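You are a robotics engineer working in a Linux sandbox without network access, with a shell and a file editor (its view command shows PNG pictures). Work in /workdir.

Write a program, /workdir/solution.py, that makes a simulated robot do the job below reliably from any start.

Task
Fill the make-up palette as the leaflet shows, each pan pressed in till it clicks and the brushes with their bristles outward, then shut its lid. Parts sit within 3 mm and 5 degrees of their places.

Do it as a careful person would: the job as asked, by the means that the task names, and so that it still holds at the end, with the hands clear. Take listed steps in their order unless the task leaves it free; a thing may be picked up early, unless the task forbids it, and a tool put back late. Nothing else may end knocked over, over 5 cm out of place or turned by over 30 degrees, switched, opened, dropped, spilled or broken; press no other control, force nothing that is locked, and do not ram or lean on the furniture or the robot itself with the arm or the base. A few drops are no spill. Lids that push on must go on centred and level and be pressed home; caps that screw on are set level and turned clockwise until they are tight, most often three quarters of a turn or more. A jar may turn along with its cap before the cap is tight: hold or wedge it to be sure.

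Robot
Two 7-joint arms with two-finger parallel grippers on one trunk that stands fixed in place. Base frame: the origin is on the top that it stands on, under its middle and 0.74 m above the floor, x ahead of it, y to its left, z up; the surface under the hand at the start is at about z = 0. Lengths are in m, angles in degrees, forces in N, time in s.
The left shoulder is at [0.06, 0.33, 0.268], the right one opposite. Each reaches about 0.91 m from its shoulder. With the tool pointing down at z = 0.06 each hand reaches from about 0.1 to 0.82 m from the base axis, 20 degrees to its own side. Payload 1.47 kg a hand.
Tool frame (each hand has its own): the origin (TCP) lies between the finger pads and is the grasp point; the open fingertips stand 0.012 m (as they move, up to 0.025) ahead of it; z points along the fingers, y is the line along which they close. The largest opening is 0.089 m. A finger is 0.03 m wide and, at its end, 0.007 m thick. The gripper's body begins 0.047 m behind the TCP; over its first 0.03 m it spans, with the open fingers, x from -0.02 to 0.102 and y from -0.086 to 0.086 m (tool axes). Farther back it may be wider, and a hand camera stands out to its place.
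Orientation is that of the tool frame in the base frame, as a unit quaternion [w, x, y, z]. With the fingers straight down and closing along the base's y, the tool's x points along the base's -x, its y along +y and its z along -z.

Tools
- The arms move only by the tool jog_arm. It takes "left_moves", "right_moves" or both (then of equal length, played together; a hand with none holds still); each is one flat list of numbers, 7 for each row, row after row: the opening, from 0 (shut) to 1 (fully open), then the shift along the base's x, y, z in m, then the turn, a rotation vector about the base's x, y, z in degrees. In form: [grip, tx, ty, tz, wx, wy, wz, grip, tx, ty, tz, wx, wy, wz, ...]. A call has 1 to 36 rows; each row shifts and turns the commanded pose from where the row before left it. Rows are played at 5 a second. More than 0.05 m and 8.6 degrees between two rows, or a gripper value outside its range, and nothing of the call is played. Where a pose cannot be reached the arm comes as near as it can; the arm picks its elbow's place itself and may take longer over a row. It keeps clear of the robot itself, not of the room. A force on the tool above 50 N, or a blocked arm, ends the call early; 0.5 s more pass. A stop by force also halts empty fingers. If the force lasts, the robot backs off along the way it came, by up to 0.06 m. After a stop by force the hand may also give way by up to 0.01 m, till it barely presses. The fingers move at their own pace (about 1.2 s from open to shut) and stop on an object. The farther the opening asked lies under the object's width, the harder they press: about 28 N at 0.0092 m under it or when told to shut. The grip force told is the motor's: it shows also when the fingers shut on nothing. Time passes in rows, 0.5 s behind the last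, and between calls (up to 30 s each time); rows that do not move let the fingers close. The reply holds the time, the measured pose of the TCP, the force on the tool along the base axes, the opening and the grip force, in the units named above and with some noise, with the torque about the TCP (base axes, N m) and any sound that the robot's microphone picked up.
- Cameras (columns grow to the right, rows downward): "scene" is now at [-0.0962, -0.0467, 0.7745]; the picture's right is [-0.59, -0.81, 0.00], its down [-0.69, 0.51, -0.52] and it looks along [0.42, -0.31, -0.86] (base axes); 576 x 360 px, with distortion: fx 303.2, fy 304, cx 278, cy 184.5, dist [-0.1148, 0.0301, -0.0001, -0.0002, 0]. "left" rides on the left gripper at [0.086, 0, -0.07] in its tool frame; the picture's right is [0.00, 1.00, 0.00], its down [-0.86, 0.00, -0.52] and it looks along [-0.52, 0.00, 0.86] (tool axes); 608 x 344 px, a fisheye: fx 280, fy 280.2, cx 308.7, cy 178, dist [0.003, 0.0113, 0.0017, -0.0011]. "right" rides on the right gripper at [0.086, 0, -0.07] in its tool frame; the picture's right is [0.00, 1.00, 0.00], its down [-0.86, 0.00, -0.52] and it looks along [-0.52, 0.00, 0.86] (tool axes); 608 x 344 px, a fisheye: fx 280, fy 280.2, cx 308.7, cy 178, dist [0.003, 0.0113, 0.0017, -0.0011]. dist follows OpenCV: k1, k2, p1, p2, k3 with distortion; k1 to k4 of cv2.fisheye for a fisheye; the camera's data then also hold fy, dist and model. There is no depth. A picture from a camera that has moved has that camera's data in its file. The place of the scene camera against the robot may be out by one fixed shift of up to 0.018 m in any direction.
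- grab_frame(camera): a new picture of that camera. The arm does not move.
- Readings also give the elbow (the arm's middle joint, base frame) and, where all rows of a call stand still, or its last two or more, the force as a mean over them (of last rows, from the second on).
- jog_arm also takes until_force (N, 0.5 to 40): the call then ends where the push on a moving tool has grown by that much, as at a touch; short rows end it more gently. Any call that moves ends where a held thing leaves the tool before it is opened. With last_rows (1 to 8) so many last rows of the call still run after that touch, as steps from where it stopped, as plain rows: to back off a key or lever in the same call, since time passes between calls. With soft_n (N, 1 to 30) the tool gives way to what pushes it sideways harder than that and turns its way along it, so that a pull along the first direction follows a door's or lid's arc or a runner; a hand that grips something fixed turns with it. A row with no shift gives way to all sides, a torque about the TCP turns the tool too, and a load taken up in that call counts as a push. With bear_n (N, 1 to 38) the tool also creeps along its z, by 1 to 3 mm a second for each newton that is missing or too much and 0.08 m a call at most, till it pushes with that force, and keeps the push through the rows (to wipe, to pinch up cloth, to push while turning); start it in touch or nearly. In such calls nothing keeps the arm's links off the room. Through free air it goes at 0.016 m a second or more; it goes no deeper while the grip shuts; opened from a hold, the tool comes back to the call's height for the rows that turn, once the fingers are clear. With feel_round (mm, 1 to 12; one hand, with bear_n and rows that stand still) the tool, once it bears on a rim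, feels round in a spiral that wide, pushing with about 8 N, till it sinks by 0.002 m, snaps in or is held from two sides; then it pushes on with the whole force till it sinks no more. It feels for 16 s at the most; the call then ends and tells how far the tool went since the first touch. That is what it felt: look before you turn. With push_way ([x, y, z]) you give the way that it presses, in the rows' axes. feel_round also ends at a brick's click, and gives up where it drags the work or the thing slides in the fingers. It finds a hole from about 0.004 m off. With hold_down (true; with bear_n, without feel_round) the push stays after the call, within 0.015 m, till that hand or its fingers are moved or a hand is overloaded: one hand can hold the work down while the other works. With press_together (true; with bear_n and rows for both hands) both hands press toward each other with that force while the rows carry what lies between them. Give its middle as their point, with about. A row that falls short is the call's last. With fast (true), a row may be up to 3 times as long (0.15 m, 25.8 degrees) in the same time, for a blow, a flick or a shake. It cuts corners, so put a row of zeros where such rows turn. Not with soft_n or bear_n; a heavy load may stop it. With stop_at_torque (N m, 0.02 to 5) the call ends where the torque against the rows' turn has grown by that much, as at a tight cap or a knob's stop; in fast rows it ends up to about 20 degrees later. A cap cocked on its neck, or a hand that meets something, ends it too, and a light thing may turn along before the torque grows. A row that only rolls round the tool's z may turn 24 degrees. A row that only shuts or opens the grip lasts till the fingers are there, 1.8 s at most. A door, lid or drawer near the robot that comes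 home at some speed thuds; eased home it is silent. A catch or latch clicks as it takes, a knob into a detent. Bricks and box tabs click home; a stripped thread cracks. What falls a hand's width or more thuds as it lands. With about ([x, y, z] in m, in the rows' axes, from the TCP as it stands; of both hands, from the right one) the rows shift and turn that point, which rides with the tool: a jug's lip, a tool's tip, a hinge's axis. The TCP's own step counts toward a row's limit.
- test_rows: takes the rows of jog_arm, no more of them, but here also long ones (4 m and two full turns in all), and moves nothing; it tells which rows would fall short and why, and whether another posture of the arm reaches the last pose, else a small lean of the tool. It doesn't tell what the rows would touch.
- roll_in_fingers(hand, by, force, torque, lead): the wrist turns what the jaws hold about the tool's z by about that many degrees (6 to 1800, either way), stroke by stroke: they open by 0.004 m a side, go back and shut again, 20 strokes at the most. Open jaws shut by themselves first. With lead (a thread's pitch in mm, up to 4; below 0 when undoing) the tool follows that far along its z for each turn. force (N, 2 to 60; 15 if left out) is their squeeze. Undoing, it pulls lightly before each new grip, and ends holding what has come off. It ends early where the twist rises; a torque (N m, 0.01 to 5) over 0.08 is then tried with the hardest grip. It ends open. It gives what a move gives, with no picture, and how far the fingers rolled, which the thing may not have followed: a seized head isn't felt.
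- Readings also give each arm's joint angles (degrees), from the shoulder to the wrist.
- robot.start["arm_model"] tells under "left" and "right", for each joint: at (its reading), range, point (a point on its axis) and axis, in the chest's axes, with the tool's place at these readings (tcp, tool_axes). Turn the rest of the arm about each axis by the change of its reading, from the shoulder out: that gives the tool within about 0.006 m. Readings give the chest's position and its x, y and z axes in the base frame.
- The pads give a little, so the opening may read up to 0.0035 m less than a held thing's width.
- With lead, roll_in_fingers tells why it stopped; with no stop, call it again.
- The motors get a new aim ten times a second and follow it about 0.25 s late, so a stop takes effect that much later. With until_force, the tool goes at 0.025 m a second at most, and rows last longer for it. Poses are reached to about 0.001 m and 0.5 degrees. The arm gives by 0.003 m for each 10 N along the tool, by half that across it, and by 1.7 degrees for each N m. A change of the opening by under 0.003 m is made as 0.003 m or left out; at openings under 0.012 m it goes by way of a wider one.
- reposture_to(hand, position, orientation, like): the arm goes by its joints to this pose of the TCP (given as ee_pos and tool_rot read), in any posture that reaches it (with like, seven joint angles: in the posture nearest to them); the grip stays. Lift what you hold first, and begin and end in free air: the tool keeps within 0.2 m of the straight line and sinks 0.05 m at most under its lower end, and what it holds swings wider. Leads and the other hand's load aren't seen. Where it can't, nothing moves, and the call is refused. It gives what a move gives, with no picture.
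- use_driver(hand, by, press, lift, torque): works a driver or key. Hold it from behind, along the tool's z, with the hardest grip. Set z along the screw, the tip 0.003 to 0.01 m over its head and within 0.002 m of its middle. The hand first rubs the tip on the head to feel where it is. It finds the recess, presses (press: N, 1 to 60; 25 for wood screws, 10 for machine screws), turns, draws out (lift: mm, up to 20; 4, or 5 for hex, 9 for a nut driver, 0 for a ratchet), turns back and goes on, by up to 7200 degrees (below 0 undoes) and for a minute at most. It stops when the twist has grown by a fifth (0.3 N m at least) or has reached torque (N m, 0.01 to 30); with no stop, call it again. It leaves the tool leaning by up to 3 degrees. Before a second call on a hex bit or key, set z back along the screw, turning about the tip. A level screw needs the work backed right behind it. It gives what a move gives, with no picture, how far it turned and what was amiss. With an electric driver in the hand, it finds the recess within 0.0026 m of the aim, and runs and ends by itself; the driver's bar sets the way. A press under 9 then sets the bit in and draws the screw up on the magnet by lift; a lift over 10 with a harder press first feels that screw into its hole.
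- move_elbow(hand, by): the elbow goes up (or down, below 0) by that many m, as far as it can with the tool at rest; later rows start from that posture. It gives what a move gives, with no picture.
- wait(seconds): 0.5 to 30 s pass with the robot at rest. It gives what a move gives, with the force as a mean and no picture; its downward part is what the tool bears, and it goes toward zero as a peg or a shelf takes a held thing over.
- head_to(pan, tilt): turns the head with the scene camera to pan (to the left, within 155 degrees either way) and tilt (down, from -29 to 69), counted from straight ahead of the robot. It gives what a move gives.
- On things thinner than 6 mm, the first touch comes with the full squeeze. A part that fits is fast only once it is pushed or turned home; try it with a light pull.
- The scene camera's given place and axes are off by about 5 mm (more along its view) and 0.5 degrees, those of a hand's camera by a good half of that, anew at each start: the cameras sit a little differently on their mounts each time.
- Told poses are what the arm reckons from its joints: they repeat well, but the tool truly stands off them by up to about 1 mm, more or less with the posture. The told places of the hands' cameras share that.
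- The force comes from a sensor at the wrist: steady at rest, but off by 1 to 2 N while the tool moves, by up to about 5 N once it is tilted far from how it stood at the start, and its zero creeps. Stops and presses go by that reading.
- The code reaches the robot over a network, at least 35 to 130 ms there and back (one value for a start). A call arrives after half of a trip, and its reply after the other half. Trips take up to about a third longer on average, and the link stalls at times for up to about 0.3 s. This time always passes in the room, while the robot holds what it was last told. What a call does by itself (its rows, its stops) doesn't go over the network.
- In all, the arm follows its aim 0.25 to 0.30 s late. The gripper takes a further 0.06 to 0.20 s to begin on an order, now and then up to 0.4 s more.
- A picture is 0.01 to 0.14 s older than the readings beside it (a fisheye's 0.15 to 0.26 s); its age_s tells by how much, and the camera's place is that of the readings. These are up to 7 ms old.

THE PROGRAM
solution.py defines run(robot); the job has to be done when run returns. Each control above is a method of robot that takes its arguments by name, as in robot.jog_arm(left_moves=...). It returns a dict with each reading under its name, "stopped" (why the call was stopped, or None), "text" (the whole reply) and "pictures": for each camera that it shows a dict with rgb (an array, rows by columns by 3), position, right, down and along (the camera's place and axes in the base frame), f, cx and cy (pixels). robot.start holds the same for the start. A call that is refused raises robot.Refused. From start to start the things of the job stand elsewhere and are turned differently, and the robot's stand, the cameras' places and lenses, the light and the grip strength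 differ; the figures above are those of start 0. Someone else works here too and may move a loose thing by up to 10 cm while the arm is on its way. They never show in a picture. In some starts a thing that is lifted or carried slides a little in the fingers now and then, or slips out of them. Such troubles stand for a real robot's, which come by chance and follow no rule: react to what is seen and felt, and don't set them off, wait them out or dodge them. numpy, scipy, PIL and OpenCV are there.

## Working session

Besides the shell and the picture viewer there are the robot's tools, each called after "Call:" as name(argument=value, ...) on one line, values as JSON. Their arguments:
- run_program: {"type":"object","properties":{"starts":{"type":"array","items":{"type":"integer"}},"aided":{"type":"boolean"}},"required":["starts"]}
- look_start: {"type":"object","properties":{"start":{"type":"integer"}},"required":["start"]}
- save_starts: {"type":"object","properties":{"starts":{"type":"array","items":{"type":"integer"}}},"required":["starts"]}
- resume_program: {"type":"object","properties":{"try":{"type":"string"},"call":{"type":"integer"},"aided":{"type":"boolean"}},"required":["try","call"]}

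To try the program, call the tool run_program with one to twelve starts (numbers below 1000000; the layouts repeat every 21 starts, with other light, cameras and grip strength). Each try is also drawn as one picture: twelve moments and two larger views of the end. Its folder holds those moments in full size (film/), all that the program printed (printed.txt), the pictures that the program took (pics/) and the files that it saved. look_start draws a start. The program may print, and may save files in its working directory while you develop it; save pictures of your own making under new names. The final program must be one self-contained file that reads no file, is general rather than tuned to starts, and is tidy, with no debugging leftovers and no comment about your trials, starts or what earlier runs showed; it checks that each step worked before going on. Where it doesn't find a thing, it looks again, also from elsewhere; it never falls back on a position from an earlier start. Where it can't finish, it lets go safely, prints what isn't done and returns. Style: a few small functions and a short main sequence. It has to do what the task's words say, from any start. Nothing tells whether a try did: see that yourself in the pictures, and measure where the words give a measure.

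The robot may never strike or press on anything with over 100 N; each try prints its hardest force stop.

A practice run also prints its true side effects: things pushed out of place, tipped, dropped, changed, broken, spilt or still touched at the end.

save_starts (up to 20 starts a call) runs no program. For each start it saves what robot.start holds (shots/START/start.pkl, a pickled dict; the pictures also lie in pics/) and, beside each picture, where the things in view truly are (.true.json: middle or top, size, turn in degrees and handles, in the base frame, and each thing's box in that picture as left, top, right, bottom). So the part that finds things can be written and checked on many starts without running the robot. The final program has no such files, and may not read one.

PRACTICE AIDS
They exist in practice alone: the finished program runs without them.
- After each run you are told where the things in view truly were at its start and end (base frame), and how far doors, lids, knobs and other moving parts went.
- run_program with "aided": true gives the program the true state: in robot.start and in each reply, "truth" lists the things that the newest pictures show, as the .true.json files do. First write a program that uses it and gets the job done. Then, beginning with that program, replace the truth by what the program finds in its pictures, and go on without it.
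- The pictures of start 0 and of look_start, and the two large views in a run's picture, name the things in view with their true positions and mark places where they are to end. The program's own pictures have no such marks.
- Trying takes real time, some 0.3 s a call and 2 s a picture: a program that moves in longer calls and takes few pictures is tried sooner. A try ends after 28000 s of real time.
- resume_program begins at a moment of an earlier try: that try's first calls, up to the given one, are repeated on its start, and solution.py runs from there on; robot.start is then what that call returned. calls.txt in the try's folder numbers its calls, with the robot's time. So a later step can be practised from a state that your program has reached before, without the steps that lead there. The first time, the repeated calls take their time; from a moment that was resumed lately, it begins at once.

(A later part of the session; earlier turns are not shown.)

Call:
run_program(starts=[1,2,3,4,6,8,9,10,11,12,14,16], aided=true)

```text
start 1: the program ran to its end; ended at 116 s after 73 calls; force stops 0; side effects: none; picture: runs/018_start1/film.png
truly, at the start (base frame, m): make-up palette middle [0.278, -0.069, 0.007], turned -108.0 degrees; pink eye brush middle [0.233, 0.129, 0.005], turned 169.0 degrees; white eye brush middle [0.273, -0.375, 0.005], turned 6.0 degrees; champagne eye shadow pan middle [0.173, -0.247, 0.006], turned -168.0 degrees; gilt eye shadow pan middle [0.221, 0.218, 0.006], turned -13.0 degrees; copper eye shadow pan middle [0.442, -0.268, 0.006], turned -40.0 degrees; cocoa eye shadow pan middle [0.049, 0.195, 0.006], turned -109.0 degrees; plum eye shadow pan middle [0.3, 0.231, 0.006], turned -43.0 degrees;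 frost eye shadow pan middle [0.042, -0.244, 0.006], turned 26.0 degrees; slate eye shadow pan middle [0.402, 0.13, 0.006], turned 61.0 degrees; moss eye shadow pan middle [0.388, -0.241, 0.006], turned -4.0 degrees; lagoon eye shadow pan middle [0.319, -0.449, 0.006], turned 176.0 degrees; navy eye shadow pan middle [0.114, 0.171, 0.006], turned 15.0 degrees; petal blush pan middle [0.278, -0.258, 0.006], turned 158.0 degrees; poppy blush pan middle [0.089, -0.035, 0.006], turned -8.0 degrees; header card middle [0.401, 0.375, 0.104], turned -90.0 degrees
truly, at the end (base frame, m): make-up palette middle [0.278, -0.069, 0.007], turned -108.0 degrees; pink eye brush middle [0.233, 0.129, 0.005], turned 169.0 degrees; white eye brush middle [0.273, -0.375, 0.005], turned 6.0 degrees; champagne eye shadow pan middle [0.173, -0.247, 0.006], turned -168.0 degrees; gilt eye shadow pan middle [0.221, 0.218, 0.006], turned -13.0 degrees; copper eye shadow pan middle [0.442, -0.268, 0.006], turned -40.0 degrees; cocoa eye shadow pan middle [0.049, 0.195, 0.006], turned -109.0 degrees; plum eye shadow pan middle [0.3, 0.231, 0.006], turned -43.0 degrees; frost eye shadow pan middle [0.042, -0.244, 0.006], turned 26.0 degrees; slate eye shadow pan middle [0.402, 0.13, 0.006], turned 61.0 degrees; moss eye shadow pan middle [0.388, -0.241, 0.006], turned -4.0 degrees; lagoon eye shadow pan middle [0.319, -0.449, 0.006], turned 176.0 degrees; navy eye shadow pan middle [0.114, 0.171, 0.006], turned 15.0 degrees; petal blush pan middle [0.278, -0.258, 0.006], turned 158.0 degrees; poppy blush pan middle [0.089, -0.035, 0.006], turned -8.0 degrees; grey tier bar middle [0.255, 0.65, 0.009], turned -90.0 degrees
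truly, parts that move: make-up palette lid turns from 0 (shut) to 140 (open) degrees: 140 at the start, 140 to 140 on the way, 140 at the end
gilt the left arm refused a move: it found no way there; nothing moved
real 142 {}

start 2: the program ran to its end; ended at 119 s after 72 calls; force stops 0; side effects: none; picture: runs/018_start2/film.png
truly, at the start (base frame, m): make-up palette middle [0.251, -0.084, 0.007], turned -88.0 degrees; pink eye brush middle [0.352, 0.128, 0.005], turned 170.0 degrees; white eye brush middle [0.283, -0.338, 0.005], turned 107.0 degrees; champagne eye shadow pan middle [0.451, -0.416, 0.006], turned -34.0 degrees; gilt eye shadow pan middle [0.014, 0.127, 0.006], turned 166.0 degrees; copper eye shadow pan middle [0.082, -0.202, 0.006], turned 39.0 degrees; cocoa eye shadow pan middle [0.126, 0.251, 0.006], turned -32.0 degrees; plum eye shadow pan middle [0.138, 0.096, 0.006], turned 62.0 degrees; frost eye shadow pan middle [0.402, -0.23, 0.006], turned -9.0 degrees; slate eye shadow pan middle [0.061, -0.111, 0.006], turned 0.0 degrees; moss eye shadow pan middle [0.293, -0.433, 0.006], turned 9.0 degrees; lagoon eye shadow pan middle [0.382, -0.398, 0.006], turned 95.0 degrees; navy eye shadow pan middle [0.508, 0.093, 0.006], turned 155.0 degrees; petal blush pan middle [0.186, -0.379, 0.006], turned 114.0 degrees; poppy blush pan middle [0.308, 0.222, 0.006], turned 25.0 degrees; make-up palette lid middle [0.381, -0.08, 0.052], turned to 140.0 degrees (shut 0.0, open 140.0)
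truly, at the end (base frame, m): make-up palette middle [0.251, -0.084, 0.007], turned -88.0 degrees; pink eye brush middle [0.352, 0.128, 0.005], turned 170.0 degrees; white eye brush middle [0.283, -0.338, 0.005], turned 107.0 degrees; champagne eye shadow pan middle [0.451, -0.416, 0.006], turned -34.0 degrees; gilt eye shadow pan middle [0.014, 0.127, 0.006], turned 166.0 degrees; copper eye shadow pan middle [0.082, -0.202, 0.006], turned 39.0 degrees; cocoa eye shadow pan middle [0.126, 0.251, 0.006], turned -32.0 degrees; plum eye shadow pan middle [0.138, 0.096, 0.006], turned 62.0 degrees; frost eye shadow pan middle [0.402, -0.23, 0.006], turned -9.0 degrees; slate eye shadow pan middle [0.061, -0.111, 0.006], turned 0.0 degrees; moss eye shadow pan middle [0.293, -0.433, 0.006], turned 9.0 degrees; lagoon eye shadow pan middle [0.382, -0.398, 0.006], turned 95.0 degrees; navy eye shadow pan middle [0.508, 0.093, 0.006], turned 155.0 degrees; poppy blush pan middle [0.308, 0.222, 0.006], turned 25.0 degrees; lipstick stand plinth middle [0.381, 0.647, 0.01], turned -90.0 degrees; stepped side panel middle [0.294, 0.415, 0.058], turned -90.0 degrees
truly, parts that move: make-up palette lid turns from 0 (shut) to 140 (open) degrees: 140 at the start, 140 to 140 on the way, 140 at the end
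real 139 {}

start 3: the program ran to its end; ended at 93 s after 63 calls; force stops 0; side effects: none; picture: runs/018_start3/film.png
truly, at the start (base frame, m): make-up palette middle [0.254, -0.156, 0.007], turned -93.0 degrees; pink eye brush middle [0.001, 0.172, 0.005], turned 28.0 degrees; white eye brush middle [0.147, -0.199, 0.005], turned 78.0 degrees; champagne eye shadow pan middle [0.36, -0.331, 0.006], turned 103.0 degrees; gilt eye shadow pan middle [0.213, 0.117, 0.006], turned -1.0 degrees; copper eye shadow pan middle [0.403, -0.423, 0.006], turned 62.0 degrees; cocoa eye shadow pan middle [0.373, 0.048, 0.006], turned 155.0 degrees; plum eye shadow pan middle [0.268, 0.116, 0.006], turned 147.0 degrees; frost eye shadow pan middle [0.271, -0.394, 0.006], turned 98.0 degrees; slate eye shadow pan middle [0.157, 0.054, 0.006], turned 137.0 degrees; moss eye shadow pan middle [0.156, -0.395, 0.006], turned 164.0 degrees; lagoon eye shadow pan middle [0.198, -0.338, 0.006], turned -175.0 degrees; navy eye shadow pan middle [0.271, 0.006, 0.006], turned 37.0 degrees; petal blush pan middle [0.316, -0.504, 0.006], turned 165.0 degrees; poppy blush pan middle [0.1, -0.023, 0.006], turned -175.0 degrees; make-up palette lid middle [0.384, -0.164, 0.052], turned to 140.0 degrees (shut 0.0, open 140.0)
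truly, at the end (base frame, m): make-up palette middle [0.254, -0.156, 0.007], turned -93.0 degrees; pink eye brush middle [0.001, 0.172, 0.005], turned 28.0 degrees; white eye brush middle [0.147, -0.199, 0.005], turned 78.0 degrees; champagne eye shadow pan middle [0.36, -0.331, 0.006], turned 103.0 degrees; gilt eye shadow pan middle [0.213, 0.117, 0.006], turned -1.0 degrees; copper eye shadow pan middle [0.403, -0.423, 0.006], turned 62.0 degrees; cocoa eye shadow pan middle [0.373, 0.048, 0.006], turned 155.0 degrees; plum eye shadow pan middle [0.268, 0.116, 0.006], turned 147.0 degrees; frost eye shadow pan middle [0.271, -0.394, 0.006], turned 98.0 degrees; slate eye shadow pan middle [0.157, 0.054, 0.006], turned 137.0 degrees; lagoon eye shadow pan middle [0.198, -0.338, 0.006], turned -175.0 degrees; navy eye shadow pan middle [0.271, 0.006, 0.006], turned 37.0 degrees; petal blush pan middle [0.316, -0.504, 0.006], turned 165.0 degrees; poppy blush pan middle [0.1, -0.023, 0.006], turned -175.0 degrees; grey tier bar middle [0.255, 0.6, 0.009], turned -90.0 degrees; white tier bar middle [0.189, 0.6, 0.009], turned -90.0 degrees
truly, parts that move: make-up palette lid turns from 0 (shut) to 140 (open) degrees: 140 at the start, 140 to 140 on the way, 140 at the end
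real 118 {}

start 4: the program ran to its end; ended at 104 s after 70 calls; force stops 0; side effects: none; picture: runs/018_start4/film.png
truly, at the start (base frame, m): make-up palette middle [0.26, -0.377, 0.007], turned -85.0 degrees; pink eye brush middle [0.424, -0.273, 0.005], turned -109.0 degrees; white eye brush middle [0.437, -0.588, 0.005], turned 53.0 degrees; champagne eye shadow pan middle [0.129, -0.604, 0.006], turned 16.0 degrees; gilt eye shadow pan middle [0.218, -0.067, 0.006], turned 85.0 degrees; copper eye shadow pan middle [0.27, -0.571, 0.006], turned 175.0 degrees; cocoa eye shadow pan middle [0.155, -0.078, 0.006], turned -91.0 degrees; plum eye shadow pan middle [-0.011, -0.228, 0.006], turned 47.0 degrees; frost eye shadow pan middle [0.238, -0.64, 0.006], turned 121.0 degrees; slate eye shadow pan middle [0.314, -0.122, 0.006], turned -59.0 degrees; moss eye shadow pan middle [0.142, -0.455, 0.006], turned -179.0 degrees; lagoon eye shadow pan middle [0.498, -0.668, 0.006], turned -148.0 degrees; navy eye shadow pan middle [0.201, -0.135, 0.006], turned 30.0 degrees; petal blush pan middle [0.425, -0.432, 0.006], turned 112.0 degrees; poppy blush pan middle [0.053, -0.088, 0.006], turned -79.0 degrees; header card middle [0.401, 0.075, 0.104], turned -90.0 degrees
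truly, at the end (base frame, m): make-up palette middle [0.26, -0.377, 0.007], turned -85.0 degrees; pink eye brush middle [0.424, -0.273, 0.005], turned -109.0 degrees; white eye brush middle [0.437, -0.588, 0.005], turned 53.0 degrees; gilt eye shadow pan middle [0.218, -0.067, 0.006], turned 85.0 degrees; copper eye shadow pan middle [0.27, -0.571, 0.006], turned 175.0 degrees; cocoa eye shadow pan middle [0.155, -0.078, 0.006], turned -91.0 degrees; plum eye shadow pan middle [-0.011, -0.228, 0.006], turned 47.0 degrees; frost eye shadow pan middle [0.238, -0.64, 0.006], turned 121.0 degrees; slate eye shadow pan middle [0.314, -0.122, 0.006], turned -59.0 degrees; lagoon eye shadow pan middle [0.498, -0.668, 0.006], turned -148.0 degrees; navy eye shadow pan middle [0.201, -0.135, 0.006], turned 30.0 degrees; petal blush pan middle [0.425, -0.432, 0.006], turned 112.0 degrees; poppy blush pan middle [0.053, -0.088, 0.006], turned -79.0 degrees; lipstick rack middle [0.299, 0.608, 0.008], turned -90.0 degrees
truly, parts that move: make-up palette lid turns from 0 (shut) to 140 (open) degrees: 140 at the start, 140 to 140 on the way, 140 at the end
no view left [ 0.26  -0.377  0.   ] (np.float64(-85.0), np.float64(-60.0), np.float64(-110.0))
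real 130 {}

start 6: the program ran to its end; ended at 98 s after 67 calls; force stops 0; side effects: none; picture: runs/018_start6/film.png
truly, at the start (base frame, m): make-up palette middle [0.282, -0.297, 0.007], turned -92.0 degrees; pink eye brush middle [0.173, -0.017, 0.005], turned 162.0 degrees; white eye brush middle [0.398, -0.385, 0.005], turned -114.0 degrees; champagne eye shadow pan middle [0.418, -0.57, 0.006], turned 25.0 degrees; gilt eye shadow pan middle [0.358, -0.134, 0.006], turned -135.0 degrees; copper eye shadow pan middle [0.406, -0.48, 0.006], turned 50.0 degrees; cocoa eye shadow pan middle [0.16, -0.123, 0.006], turned -126.0 degrees; plum eye shadow pan middle [0.117, -0.191, 0.006], turned -47.0 degrees; frost eye shadow pan middle [0.21, -0.524, 0.006], turned 70.0 degrees; slate eye shadow pan middle [0.312, 0.003, 0.006], turned 12.0 degrees; moss eye shadow pan middle [0.123, -0.46, 0.006], turned -22.0 degrees; lagoon eye shadow pan middle [0.216, -0.606, 0.006], turned -126.0 degrees; navy eye shadow pan middle [0.411, -0.004, 0.006], turned 128.0 degrees; petal blush pan middle [0.049, -0.484, 0.006], turned -132.0 degrees; poppy blush pan middle [0.329, -0.058, 0.006], turned 109.0 degrees; header card middle [0.401, 0.175, 0.104], turned -90.0 degrees
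truly, at the end (base frame, m): make-up palette middle [0.282, -0.297, 0.007], turned -92.0 degrees; pink eye brush middle [0.173, -0.017, 0.005], turned 162.0 degrees; white eye brush middle [0.398, -0.385, 0.005], turned -114.0 degrees; champagne eye shadow pan middle [0.418, -0.57, 0.006], turned 25.0 degrees; gilt eye shadow pan middle [0.358, -0.134, 0.006], turned -135.0 degrees; copper eye shadow pan middle [0.406, -0.48, 0.006], turned 50.0 degrees; cocoa eye shadow pan middle [0.16, -0.123, 0.006], turned -126.0 degrees; plum eye shadow pan middle [0.117, -0.191, 0.006], turned -47.0 degrees; frost eye shadow pan middle [0.21, -0.524, 0.006], turned 70.0 degrees; slate eye shadow pan middle [0.312, 0.003, 0.006], turned 12.0 degrees; moss eye shadow pan middle [0.123, -0.46, 0.006], turned -22.0 degrees; lagoon eye shadow pan middle [0.216, -0.606, 0.006], turned -126.0 degrees; navy eye shadow pan middle [0.411, -0.004, 0.006], turned 128.0 degrees; petal blush pan middle [0.049, -0.484, 0.006], turned -132.0 degrees; poppy blush pan middle [0.329, -0.058, 0.006], turned 109.0 degrees
truly, parts that move: make-up palette lid turns from 0 (shut) to 140 (open) degrees: 140 at the start, 140 to 140 on the way, 140 at the end
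real 131 {}

start 8: the program ran to its end; ended at 94 s after 66 calls; force stops 0; side effects: none; picture: runs/018_start8/film.png
truly, at the start (base frame, m): make-up palette middle [0.207, -0.149, 0.007], turned -87.0 degrees; pink eye brush middle [0.323, -0.051, 0.005], turned -87.0 degrees; white eye brush middle [0.312, -0.418, 0.005], turned -116.0 degrees; champagne eye shadow pan middle [0.383, -0.199, 0.006], turned 153.0 degrees; gilt eye shadow pan middle [0.099, 0.017, 0.006], turned 172.0 degrees; copper eye shadow pan middle [0.143, -0.409, 0.006], turned 159.0 degrees; cocoa eye shadow pan middle [0.239, 0.093, 0.006], turned -19.0 degrees; plum eye shadow pan middle [0.069, 0.23, 0.006], turned 147.0 degrees; frost eye shadow pan middle [0.328, -0.281, 0.006], turned 143.0 degrees; slate eye shadow pan middle [0.087, -0.183, 0.006], turned 156.0 degrees; moss eye shadow pan middle [0.133, -0.483, 0.006], turned -8.0 degrees; lagoon eye shadow pan middle [-0.021, -0.189, 0.006], turned 154.0 degrees; navy eye shadow pan middle [0.092, -0.041, 0.006], turned -69.0 degrees; petal blush pan middle [0.462, -0.377, 0.006], turned -54.0 degrees; poppy blush pan middle [0.076, 0.151, 0.006], turned 151.0 degrees; leaflet middle [0.555, -0.054, 0.133], turned -88.0 degrees
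truly, at the end (base frame, m): make-up palette middle [0.207, -0.149, 0.007], turned -87.0 degrees; pink eye brush middle [0.323, -0.051, 0.005], turned -87.0 degrees; white eye brush middle [0.312, -0.418, 0.005], turned -116.0 degrees; champagne eye shadow pan middle [0.383, -0.199, 0.006], turned 153.0 degrees; gilt eye shadow pan middle [0.099, 0.017, 0.006], turned 172.0 degrees; copper eye shadow pan middle [0.143, -0.409, 0.006], turned 159.0 degrees; cocoa eye shadow pan middle [0.239, 0.093, 0.006], turned -19.0 degrees; plum eye shadow pan middle [0.069, 0.23, 0.006], turned 147.0 degrees; frost eye shadow pan middle [0.328, -0.281, 0.006], turned 143.0 degrees; slate eye shadow pan middle [0.087, -0.183, 0.006], turned 156.0 degrees; moss eye shadow pan middle [0.133, -0.483, 0.006], turned -8.0 degrees; lagoon eye shadow pan middle [-0.021, -0.189, 0.006], turned 154.0 degrees; navy eye shadow pan middle [0.092, -0.041, 0.006], turned -69.0 degrees; petal blush pan middle [0.462, -0.377, 0.006], turned -54.0 degrees; poppy blush pan middle [0.076, 0.151, 0.006], turned 151.0 degrees; lipstick stand plinth middle [0.331, 0.597, 0.01], turned -90.0 degrees
truly, parts that move: make-up palette lid turns from 0 (shut) to 140 (open) degrees: 140 at the start, 140 to 140 on the way, 140 at the end
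real 126 {}

start 9: the program ran to its end; ended at 93 s after 63 calls; force stops 0; side effects: none; picture: runs/018_start9/film.png
truly, at the start (base frame, m): make-up palette middle [0.325, -0.204, 0.007], turned 175.0 degrees; pink eye brush middle [0.32, 0.014, 0.005], turned -83.0 degrees; white eye brush middle [0.137, -0.4, 0.005], turned 2.0 degrees; champagne eye shadow pan middle [0.257, -0.549, 0.006], turned 59.0 degrees; gilt eye shadow pan middle [0.246, 0.132, 0.006], turned -34.0 degrees; copper eye shadow pan middle [0.148, -0.246, 0.006], turned -134.0 degrees; cocoa eye shadow pan middle [0.493, 0.077, 0.006], turned 68.0 degrees; plum eye shadow pan middle [0.165, 0.002, 0.006], turned -146.0 degrees; frost eye shadow pan middle [0.349, -0.394, 0.006], turned -70.0 degrees; slate eye shadow pan middle [0.265, -0.02, 0.006], turned 123.0 degrees; moss eye shadow pan middle [0.392, -0.449, 0.006], turned -74.0 degrees; lagoon eye shadow pan middle [0.182, -0.318, 0.006], turned 160.0 degrees; navy eye shadow pan middle [0.421, -0.079, 0.006], turned 26.0 degrees; petal blush pan middle [0.426, -0.323, 0.006], turned 175.0 degrees; poppy blush pan middle [0.187, -0.077, 0.006], turned 151.0 degrees; make-up palette lid middle [0.314, -0.334, 0.052], turned to 140.0 degrees (shut 0.0, open 140.0)
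truly, at the end (base frame, m): make-up palette middle [0.325, -0.204, 0.007], turned 175.0 degrees; pink eye brush middle [0.32, 0.014, 0.005], turned -83.0 degrees; champagne eye shadow pan middle [0.257, -0.549, 0.006], turned 59.0 degrees; gilt eye shadow pan middle [0.246, 0.132, 0.006], turned -34.0 degrees; copper eye shadow pan middle [0.148, -0.246, 0.006], turned -134.0 degrees; cocoa eye shadow pan middle [0.493, 0.077, 0.006], turned 68.0 degrees; plum eye shadow pan middle [0.165, 0.002, 0.006], turned -146.0 degrees; frost eye shadow pan middle [0.349, -0.394, 0.006], turned -70.0 degrees; slate eye shadow pan middle [0.265, -0.02, 0.006], turned 123.0 degrees; moss eye shadow pan middle [0.392, -0.449, 0.006], turned -74.0 degrees; navy eye shadow pan middle [0.421, -0.079, 0.006], turned 26.0 degrees; petal blush pan middle [0.426, -0.323, 0.006], turned 175.0 degrees; poppy blush pan middle [0.187, -0.077, 0.006], turned 151.0 degrees; lipstick stand plinth middle [0.381, 0.547, 0.01], turned -90.0 degrees
truly, parts that move: make-up palette lid turns from 0 (shut) to 140 (open) degrees: 140 at the start, 140 to 140 on the way, 140 at the end
real 124 {}

start 10: the program ran to its end; ended at 94 s after 64 calls; force stops 0; side effects: none; picture: runs/018_start10/film.png
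truly, at the start (base frame, m): make-up palette middle [0.235, -0.159, 0.007], turned -87.0 degrees; pink eye brush middle [0.126, 0.04, 0.005], turned 178.0 degrees; white eye brush middle [0.257, -0.458, 0.005], turned -44.0 degrees; champagne eye shadow pan middle [0.262, -0.364, 0.006], turned 133.0 degrees; gilt eye shadow pan middle [0.134, 0.109, 0.006], turned 130.0 degrees; copper eye shadow pan middle [0.369, -0.367, 0.006], turned 132.0 degrees; cocoa eye shadow pan middle [0.221, 0.096, 0.006], turned 176.0 degrees; plum eye shadow pan middle [0.309, 0.018, 0.006], turned 83.0 degrees; frost eye shadow pan middle [0.188, -0.375, 0.006], turned -88.0 degrees; slate eye shadow pan middle [0.339, 0.102, 0.006], turned 70.0 degrees; lagoon eye shadow pan middle [0.084, -0.09, 0.006], turned -70.0 degrees; navy eye shadow pan middle [0.431, 0.185, 0.006], turned 8.0 degrees; petal blush pan middle [0.365, -0.266, 0.006], turned -90.0 degrees; poppy blush pan middle [0.002, -0.108, 0.006], turned -45.0 degrees; leaflet middle [0.544, -0.174, 0.133], turned -96.0 degrees; make-up palette lid middle [0.365, -0.153, 0.052], turned to 140.0 degrees (shut 0.0, open 140.0)
truly, at the end (base frame, m): make-up palette middle [0.235, -0.159, 0.007], turned -87.0 degrees; pink eye brush middle [0.126, 0.04, 0.005], turned 178.0 degrees; white eye brush middle [0.257, -0.458, 0.005], turned -44.0 degrees; champagne eye shadow pan middle [0.262, -0.364, 0.006], turned 133.0 degrees; gilt eye shadow pan middle [0.134, 0.109, 0.006], turned 130.0 degrees; copper eye shadow pan middle [0.369, -0.367, 0.006], turned 132.0 degrees; cocoa eye shadow pan middle [0.221, 0.096, 0.006], turned 176.0 degrees; plum eye shadow pan middle [0.309, 0.018, 0.006], turned 83.0 degrees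; slate eye shadow pan middle [0.339, 0.102, 0.006], turned 70.0 degrees; moss eye shadow pan middle [0.059, -0.445, 0.006], turned 174.0 degrees; lagoon eye shadow pan middle [0.084, -0.09, 0.006], turned -70.0 degrees; navy eye shadow pan middle [0.431, 0.185, 0.006], turned 8.0 degrees; petal blush pan middle [0.365, -0.266, 0.006], turned -90.0 degrees; poppy blush pan middle [0.002, -0.108, 0.006], turned -45.0 degrees; lipstick stand plinth middle [0.331, 0.597, 0.01], turned -90.0 degrees; white tier bar middle [0.139, 0.6, 0.009], turned -90.0 degrees
truly, parts that move: make-up palette lid turns from 0 (shut) to 140 (open) degrees: 140 at the start, 140 to 140 on the way, 140 at the end
real 127 {}

start 11: the program ran to its end; ended at 103 s after 65 calls; force stops 0; side effects: none; picture: runs/018_start11/film.png
truly, at the start (base frame, m): make-up palette middle [0.296, -0.185, 0.007], turned 12.0 degrees; pink eye brush middle [0.177, 0.043, 0.005], turned 6.0 degrees; white eye brush middle [0.056, -0.143, 0.005], turned -88.0 degrees; champagne eye shadow pan middle [0.375, -0.364, 0.006], turned 166.0 degrees; gilt eye shadow pan middle [0.333, -0.049, 0.006], turned -134.0 degrees; copper eye shadow pan middle [0.279, -0.421, 0.006], turned -33.0 degrees; cocoa eye shadow pan middle [0.192, -0.054, 0.006], turned 159.0 degrees; plum eye shadow pan middle [0.411, 0.005, 0.006], turned -156.0 degrees; frost eye shadow pan middle [0.191, -0.426, 0.006], turned 111.0 degrees; slate eye shadow pan middle [0.197, 0.103, 0.006], turned -119.0 degrees; moss eye shadow pan middle [0.262, -0.51, 0.006], turned 0.0 degrees; lagoon eye shadow pan middle [0.418, -0.525, 0.006], turned -112.0 degrees; navy eye shadow pan middle [0.118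, -0.03, 0.006], turned -168.0 degrees; petal blush pan middle [0.318, -0.487, 0.006], turned 12.0 degrees; poppy blush pan middle [0.28, 0.062, 0.006], turned -165.0 degrees; leaflet middle [0.567, -0.23, 0.133], turned -94.0 degrees
truly, at the end (base frame, m): make-up palette middle [0.296, -0.185, 0.007], turned 12.0 degrees; pink eye brush middle [0.177, 0.043, 0.005], turned 6.0 degrees; white eye brush middle [0.056, -0.143, 0.005], turned -88.0 degrees; champagne eye shadow pan middle [0.375, -0.364, 0.006], turned 166.0 degrees; gilt eye shadow pan middle [0.333, -0.049, 0.006], turned -134.0 degrees; copper eye shadow pan middle [0.279, -0.421, 0.006], turned -33.0 degrees; cocoa eye shadow pan middle [0.192, -0.054, 0.006], turned 159.0 degrees; plum eye shadow pan middle [0.411, 0.005, 0.006], turned -156.0 degrees; slate eye shadow pan middle [0.197, 0.103, 0.006], turned -119.0 degrees; moss eye shadow pan middle [0.262, -0.51, 0.006], turned 0.0 degrees; lagoon eye shadow pan middle [0.418, -0.525, 0.006], turned -112.0 degrees; navy eye shadow pan middle [0.118, -0.03, 0.006], turned -168.0 degrees; petal blush pan middle [0.318, -0.487, 0.006], turned 12.0 degrees; poppy blush pan middle [0.28, 0.062, 0.006], turned -165.0 degrees; grey tier bar middle [0.255, 0.55, 0.009], turned -90.0 degrees; cocoa tester lipstick middle [0.377, 0.756, 0.043], turned -90.0 degrees
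truly, parts that move: make-up palette lid turns from 0 (shut) to 140 (open) degrees: 140 at the start, 140 to 140 on the way, 140 at the end
real 128 {}

start 12: the program ran to its end; ended at 98 s after 65 calls; force stops 0; side effects: none; picture: runs/018_start12/film.png
truly, at the start (base frame, m): make-up palette middle [0.263, -0.176, 0.007], turned -90.0 degrees; pink eye brush middle [0.27, 0.049, 0.005], turned -114.0 degrees; white eye brush middle [0.224, -0.411, 0.005], turned -164.0 degrees; champagne eye shadow pan middle [0.373, -0.474, 0.006], turned -38.0 degrees; gilt eye shadow pan middle [0.099, -0.104, 0.006], turned -114.0 degrees; copper eye shadow pan middle [0.113, -0.225, 0.006], turned 9.0 degrees; cocoa eye shadow pan middle [0.157, -0.117, 0.006], turned -89.0 degrees; plum eye shadow pan middle [0.185, 0.057, 0.006], turned 15.0 degrees; frost eye shadow pan middle [0.453, -0.338, 0.006], turned 68.0 degrees; slate eye shadow pan middle [0.188, 0.0, 0.006], turned 49.0 degrees; moss eye shadow pan middle [0.164, -0.518, 0.006], turned 134.0 degrees; lagoon eye shadow pan middle [0.392, -0.363, 0.006], turned 167.0 degrees; navy eye shadow pan middle [0.197, 0.122, 0.006], turned -100.0 degrees; petal blush pan middle [0.065, -0.471, 0.006], turned -86.0 degrees; poppy blush pan middle [0.342, 0.012, 0.006], turned -18.0 degrees; leaflet middle [0.578, -0.084, 0.133], turned -94.0 degrees
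truly, at the end (base frame, m): make-up palette middle [0.263, -0.176, 0.007], turned -90.0 degrees; pink eye brush middle [0.27, 0.049, 0.005], turned -114.0 degrees; white eye brush middle [0.224, -0.411, 0.005], turned -164.0 degrees; champagne eye shadow pan middle [0.373, -0.474, 0.006], turned -38.0 degrees; gilt eye shadow pan middle [0.099, -0.104, 0.006], turned -114.0 degrees; copper eye shadow pan middle [0.113, -0.225, 0.006], turned 9.0 degrees; cocoa eye shadow pan middle [0.157, -0.117, 0.006], turned -89.0 degrees; plum eye shadow pan middle [0.185, 0.057, 0.006], turned 15.0 degrees; frost eye shadow pan middle [0.453, -0.338, 0.006], turned 68.0 degrees; slate eye shadow pan middle [0.188, 0.0, 0.006], turned 49.0 degrees; lagoon eye shadow pan middle [0.392, -0.363, 0.006], turned 167.0 degrees; navy eye shadow pan middle [0.197, 0.122, 0.006], turned -100.0 degrees; petal blush pan middle [0.065, -0.471, 0.006], turned -86.0 degrees; poppy blush pan middle [0.342, 0.012, 0.006], turned -18.0 degrees; violet tester lipstick middle [0.221, 0.756, 0.043], turned -90.0 degrees; coral tester lipstick middle [0.325, 0.756, 0.043], turned -90.0 degrees
truly, parts that move: make-up palette lid turns from 0 (shut) to 140 (open) degrees: 140 at the start, 140 to 140 on the way, 140 at the end
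real 126 {}

start 14: the program ran to its end; ended at 109 s after 71 calls; force stops 0; side effects: none; picture: runs/018_start14/film.png
truly, at the start (base frame, m): make-up palette middle [0.284, -0.124, 0.007], turned -92.0 degrees; pink eye brush middle [0.397, 0.005, 0.005], turned -76.0 degrees; white eye brush middle [0.168, -0.318, 0.005], turned -42.0 degrees; champagne eye shadow pan middle [0.138, -0.094, 0.006], turned 49.0 degrees; gilt eye shadow pan middle [0.262, 0.076, 0.006], turned -9.0 degrees; copper eye shadow pan middle [0.252, -0.489, 0.006], turned 51.0 degrees; cocoa eye shadow pan middle [0.26, 0.145, 0.006], turned 4.0 degrees; plum eye shadow pan middle [0.171, -0.028, 0.006], turned 179.0 degrees; frost eye shadow pan middle [0.231, -0.405, 0.006], turned 179.0 degrees; slate eye shadow pan middle [0.077, 0.096, 0.006], turned 92.0 degrees; moss eye shadow pan middle [0.276, -0.43, 0.006], turned 92.0 degrees; lagoon eye shadow pan middle [0.41, -0.24, 0.006], turned -158.0 degrees; navy eye shadow pan middle [0.137, 0.138, 0.006], turned 49.0 degrees; petal blush pan middle [0.423, -0.411, 0.006], turned 10.0 degrees; poppy blush pan middle [0.325, 0.047, 0.006], turned -123.0 degrees; header card middle [0.401, 0.325, 0.104], turned -90.0 degrees
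truly, at the end (base frame, m): make-up palette middle [0.284, -0.124, 0.007], turned -92.0 degrees; pink eye brush middle [0.397, 0.005, 0.005], turned -76.0 degrees; white eye brush middle [0.168, -0.318, 0.005], turned -42.0 degrees; champagne eye shadow pan middle [0.138, -0.094, 0.006], turned 49.0 degrees; gilt eye shadow pan middle [0.262, 0.076, 0.006], turned -9.0 degrees; copper eye shadow pan middle [0.252, -0.489, 0.006], turned 51.0 degrees; cocoa eye shadow pan middle [0.26, 0.145, 0.006], turned 4.0 degrees; plum eye shadow pan middle [0.171, -0.028, 0.006], turned 179.0 degrees; frost eye shadow pan middle [0.231, -0.405, 0.006], turned 179.0 degrees; slate eye shadow pan middle [0.077, 0.096, 0.006], turned 92.0 degrees; moss eye shadow pan middle [0.276, -0.43, 0.006], turned 92.0 degrees; lagoon eye shadow pan middle [0.41, -0.24, 0.006], turned -158.0 degrees; navy eye shadow pan middle [0.137, 0.138, 0.006], turned 49.0 degrees; petal blush pan middle [0.423, -0.411, 0.006], turned 10.0 degrees; poppy blush pan middle [0.325, 0.047, 0.006], turned -123.0 degrees; grey tier bar middle [0.255, 0.6, 0.009], turned -90.0 degrees
truly, parts that move: make-up palette lid turns from 0 (shut) to 140 (open) degrees: 140 at the start, 140 to 140 on the way, 140 at the end
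real 139 {}

start 16: the program ran to its end; ended at 112 s after 67 calls; force stops 0; side effects: none; picture: runs/018_start16/film.png
truly, at the start (base frame, m): make-up palette middle [0.282, -0.341, 0.007], turned 160.0 degrees; pink eye brush middle [0.496, -0.15, 0.005], turned -70.0 degrees; white eye brush middle [0.265, -0.698, 0.005], turned -20.0 degrees; champagne eye shadow pan middle [0.242, -0.593, 0.006], turned 70.0 degrees; gilt eye shadow pan middle [0.23, -0.099, 0.006], turned 139.0 degrees; copper eye shadow pan middle [0.102, -0.663, 0.006], turned -141.0 degrees; cocoa eye shadow pan middle [0.297, -0.064, 0.006], turned -139.0 degrees; plum eye shadow pan middle [0.325, -0.159, 0.006], turned 127.0 degrees; frost eye shadow pan middle [0.349, -0.691, 0.006], turned -117.0 degrees; slate eye shadow pan middle [0.198, -0.183, 0.006], turned -111.0 degrees; moss eye shadow pan middle [0.237, -0.499, 0.006], turned -74.0 degrees; lagoon eye shadow pan middle [0.413, -0.56, 0.006], turned -100.0 degrees; navy eye shadow pan middle [-0.002, -0.231, 0.006], turned 123.0 degrees; petal blush pan middle [0.318, -0.571, 0.006], turned -32.0 degrees; poppy blush pan middle [0.12, 0.006, 0.006], turned -112.0 degrees; header card middle [0.401, 0.075, 0.104], turned -90.0 degrees
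truly, at the end (base frame, m): make-up palette middle [0.282, -0.341, 0.007], turned 160.0 degrees; pink eye brush middle [0.496, -0.15, 0.005], turned -70.0 degrees; white eye brush middle [0.265, -0.698, 0.005], turned -20.0 degrees; champagne eye shadow pan middle [0.242, -0.593, 0.006], turned 70.0 degrees; gilt eye shadow pan middle [0.23, -0.099, 0.006], turned 139.0 degrees; cocoa eye shadow pan middle [0.297, -0.064, 0.006], turned -139.0 degrees; plum eye shadow pan middle [0.325, -0.159, 0.006], turned 127.0 degrees; frost eye shadow pan middle [0.349, -0.691, 0.006], turned -117.0 degrees; slate eye shadow pan middle [0.198, -0.183, 0.006], turned -111.0 degrees; moss eye shadow pan middle [0.237, -0.499, 0.006], turned -74.0 degrees; lagoon eye shadow pan middle [0.413, -0.56, 0.006], turned -100.0 degrees; navy eye shadow pan middle [-0.002, -0.231, 0.006], turned 123.0 degrees; petal blush pan middle [0.318, -0.571, 0.006], turned -32.0 degrees; poppy blush pan middle [0.12, 0.006, 0.006], turned -112.0 degrees; sand tester lipstick middle [0.221, 0.608, 0.043], turned -90.0 degrees; ruby tester lipstick middle [0.273, 0.608, 0.043], turned -90.0 degrees
truly, parts that move: make-up palette lid turns from 0 (shut) to 140 (open) degrees: 140 at the start, 140 to 140 on the way, 140 at the end
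real 140 {}
```

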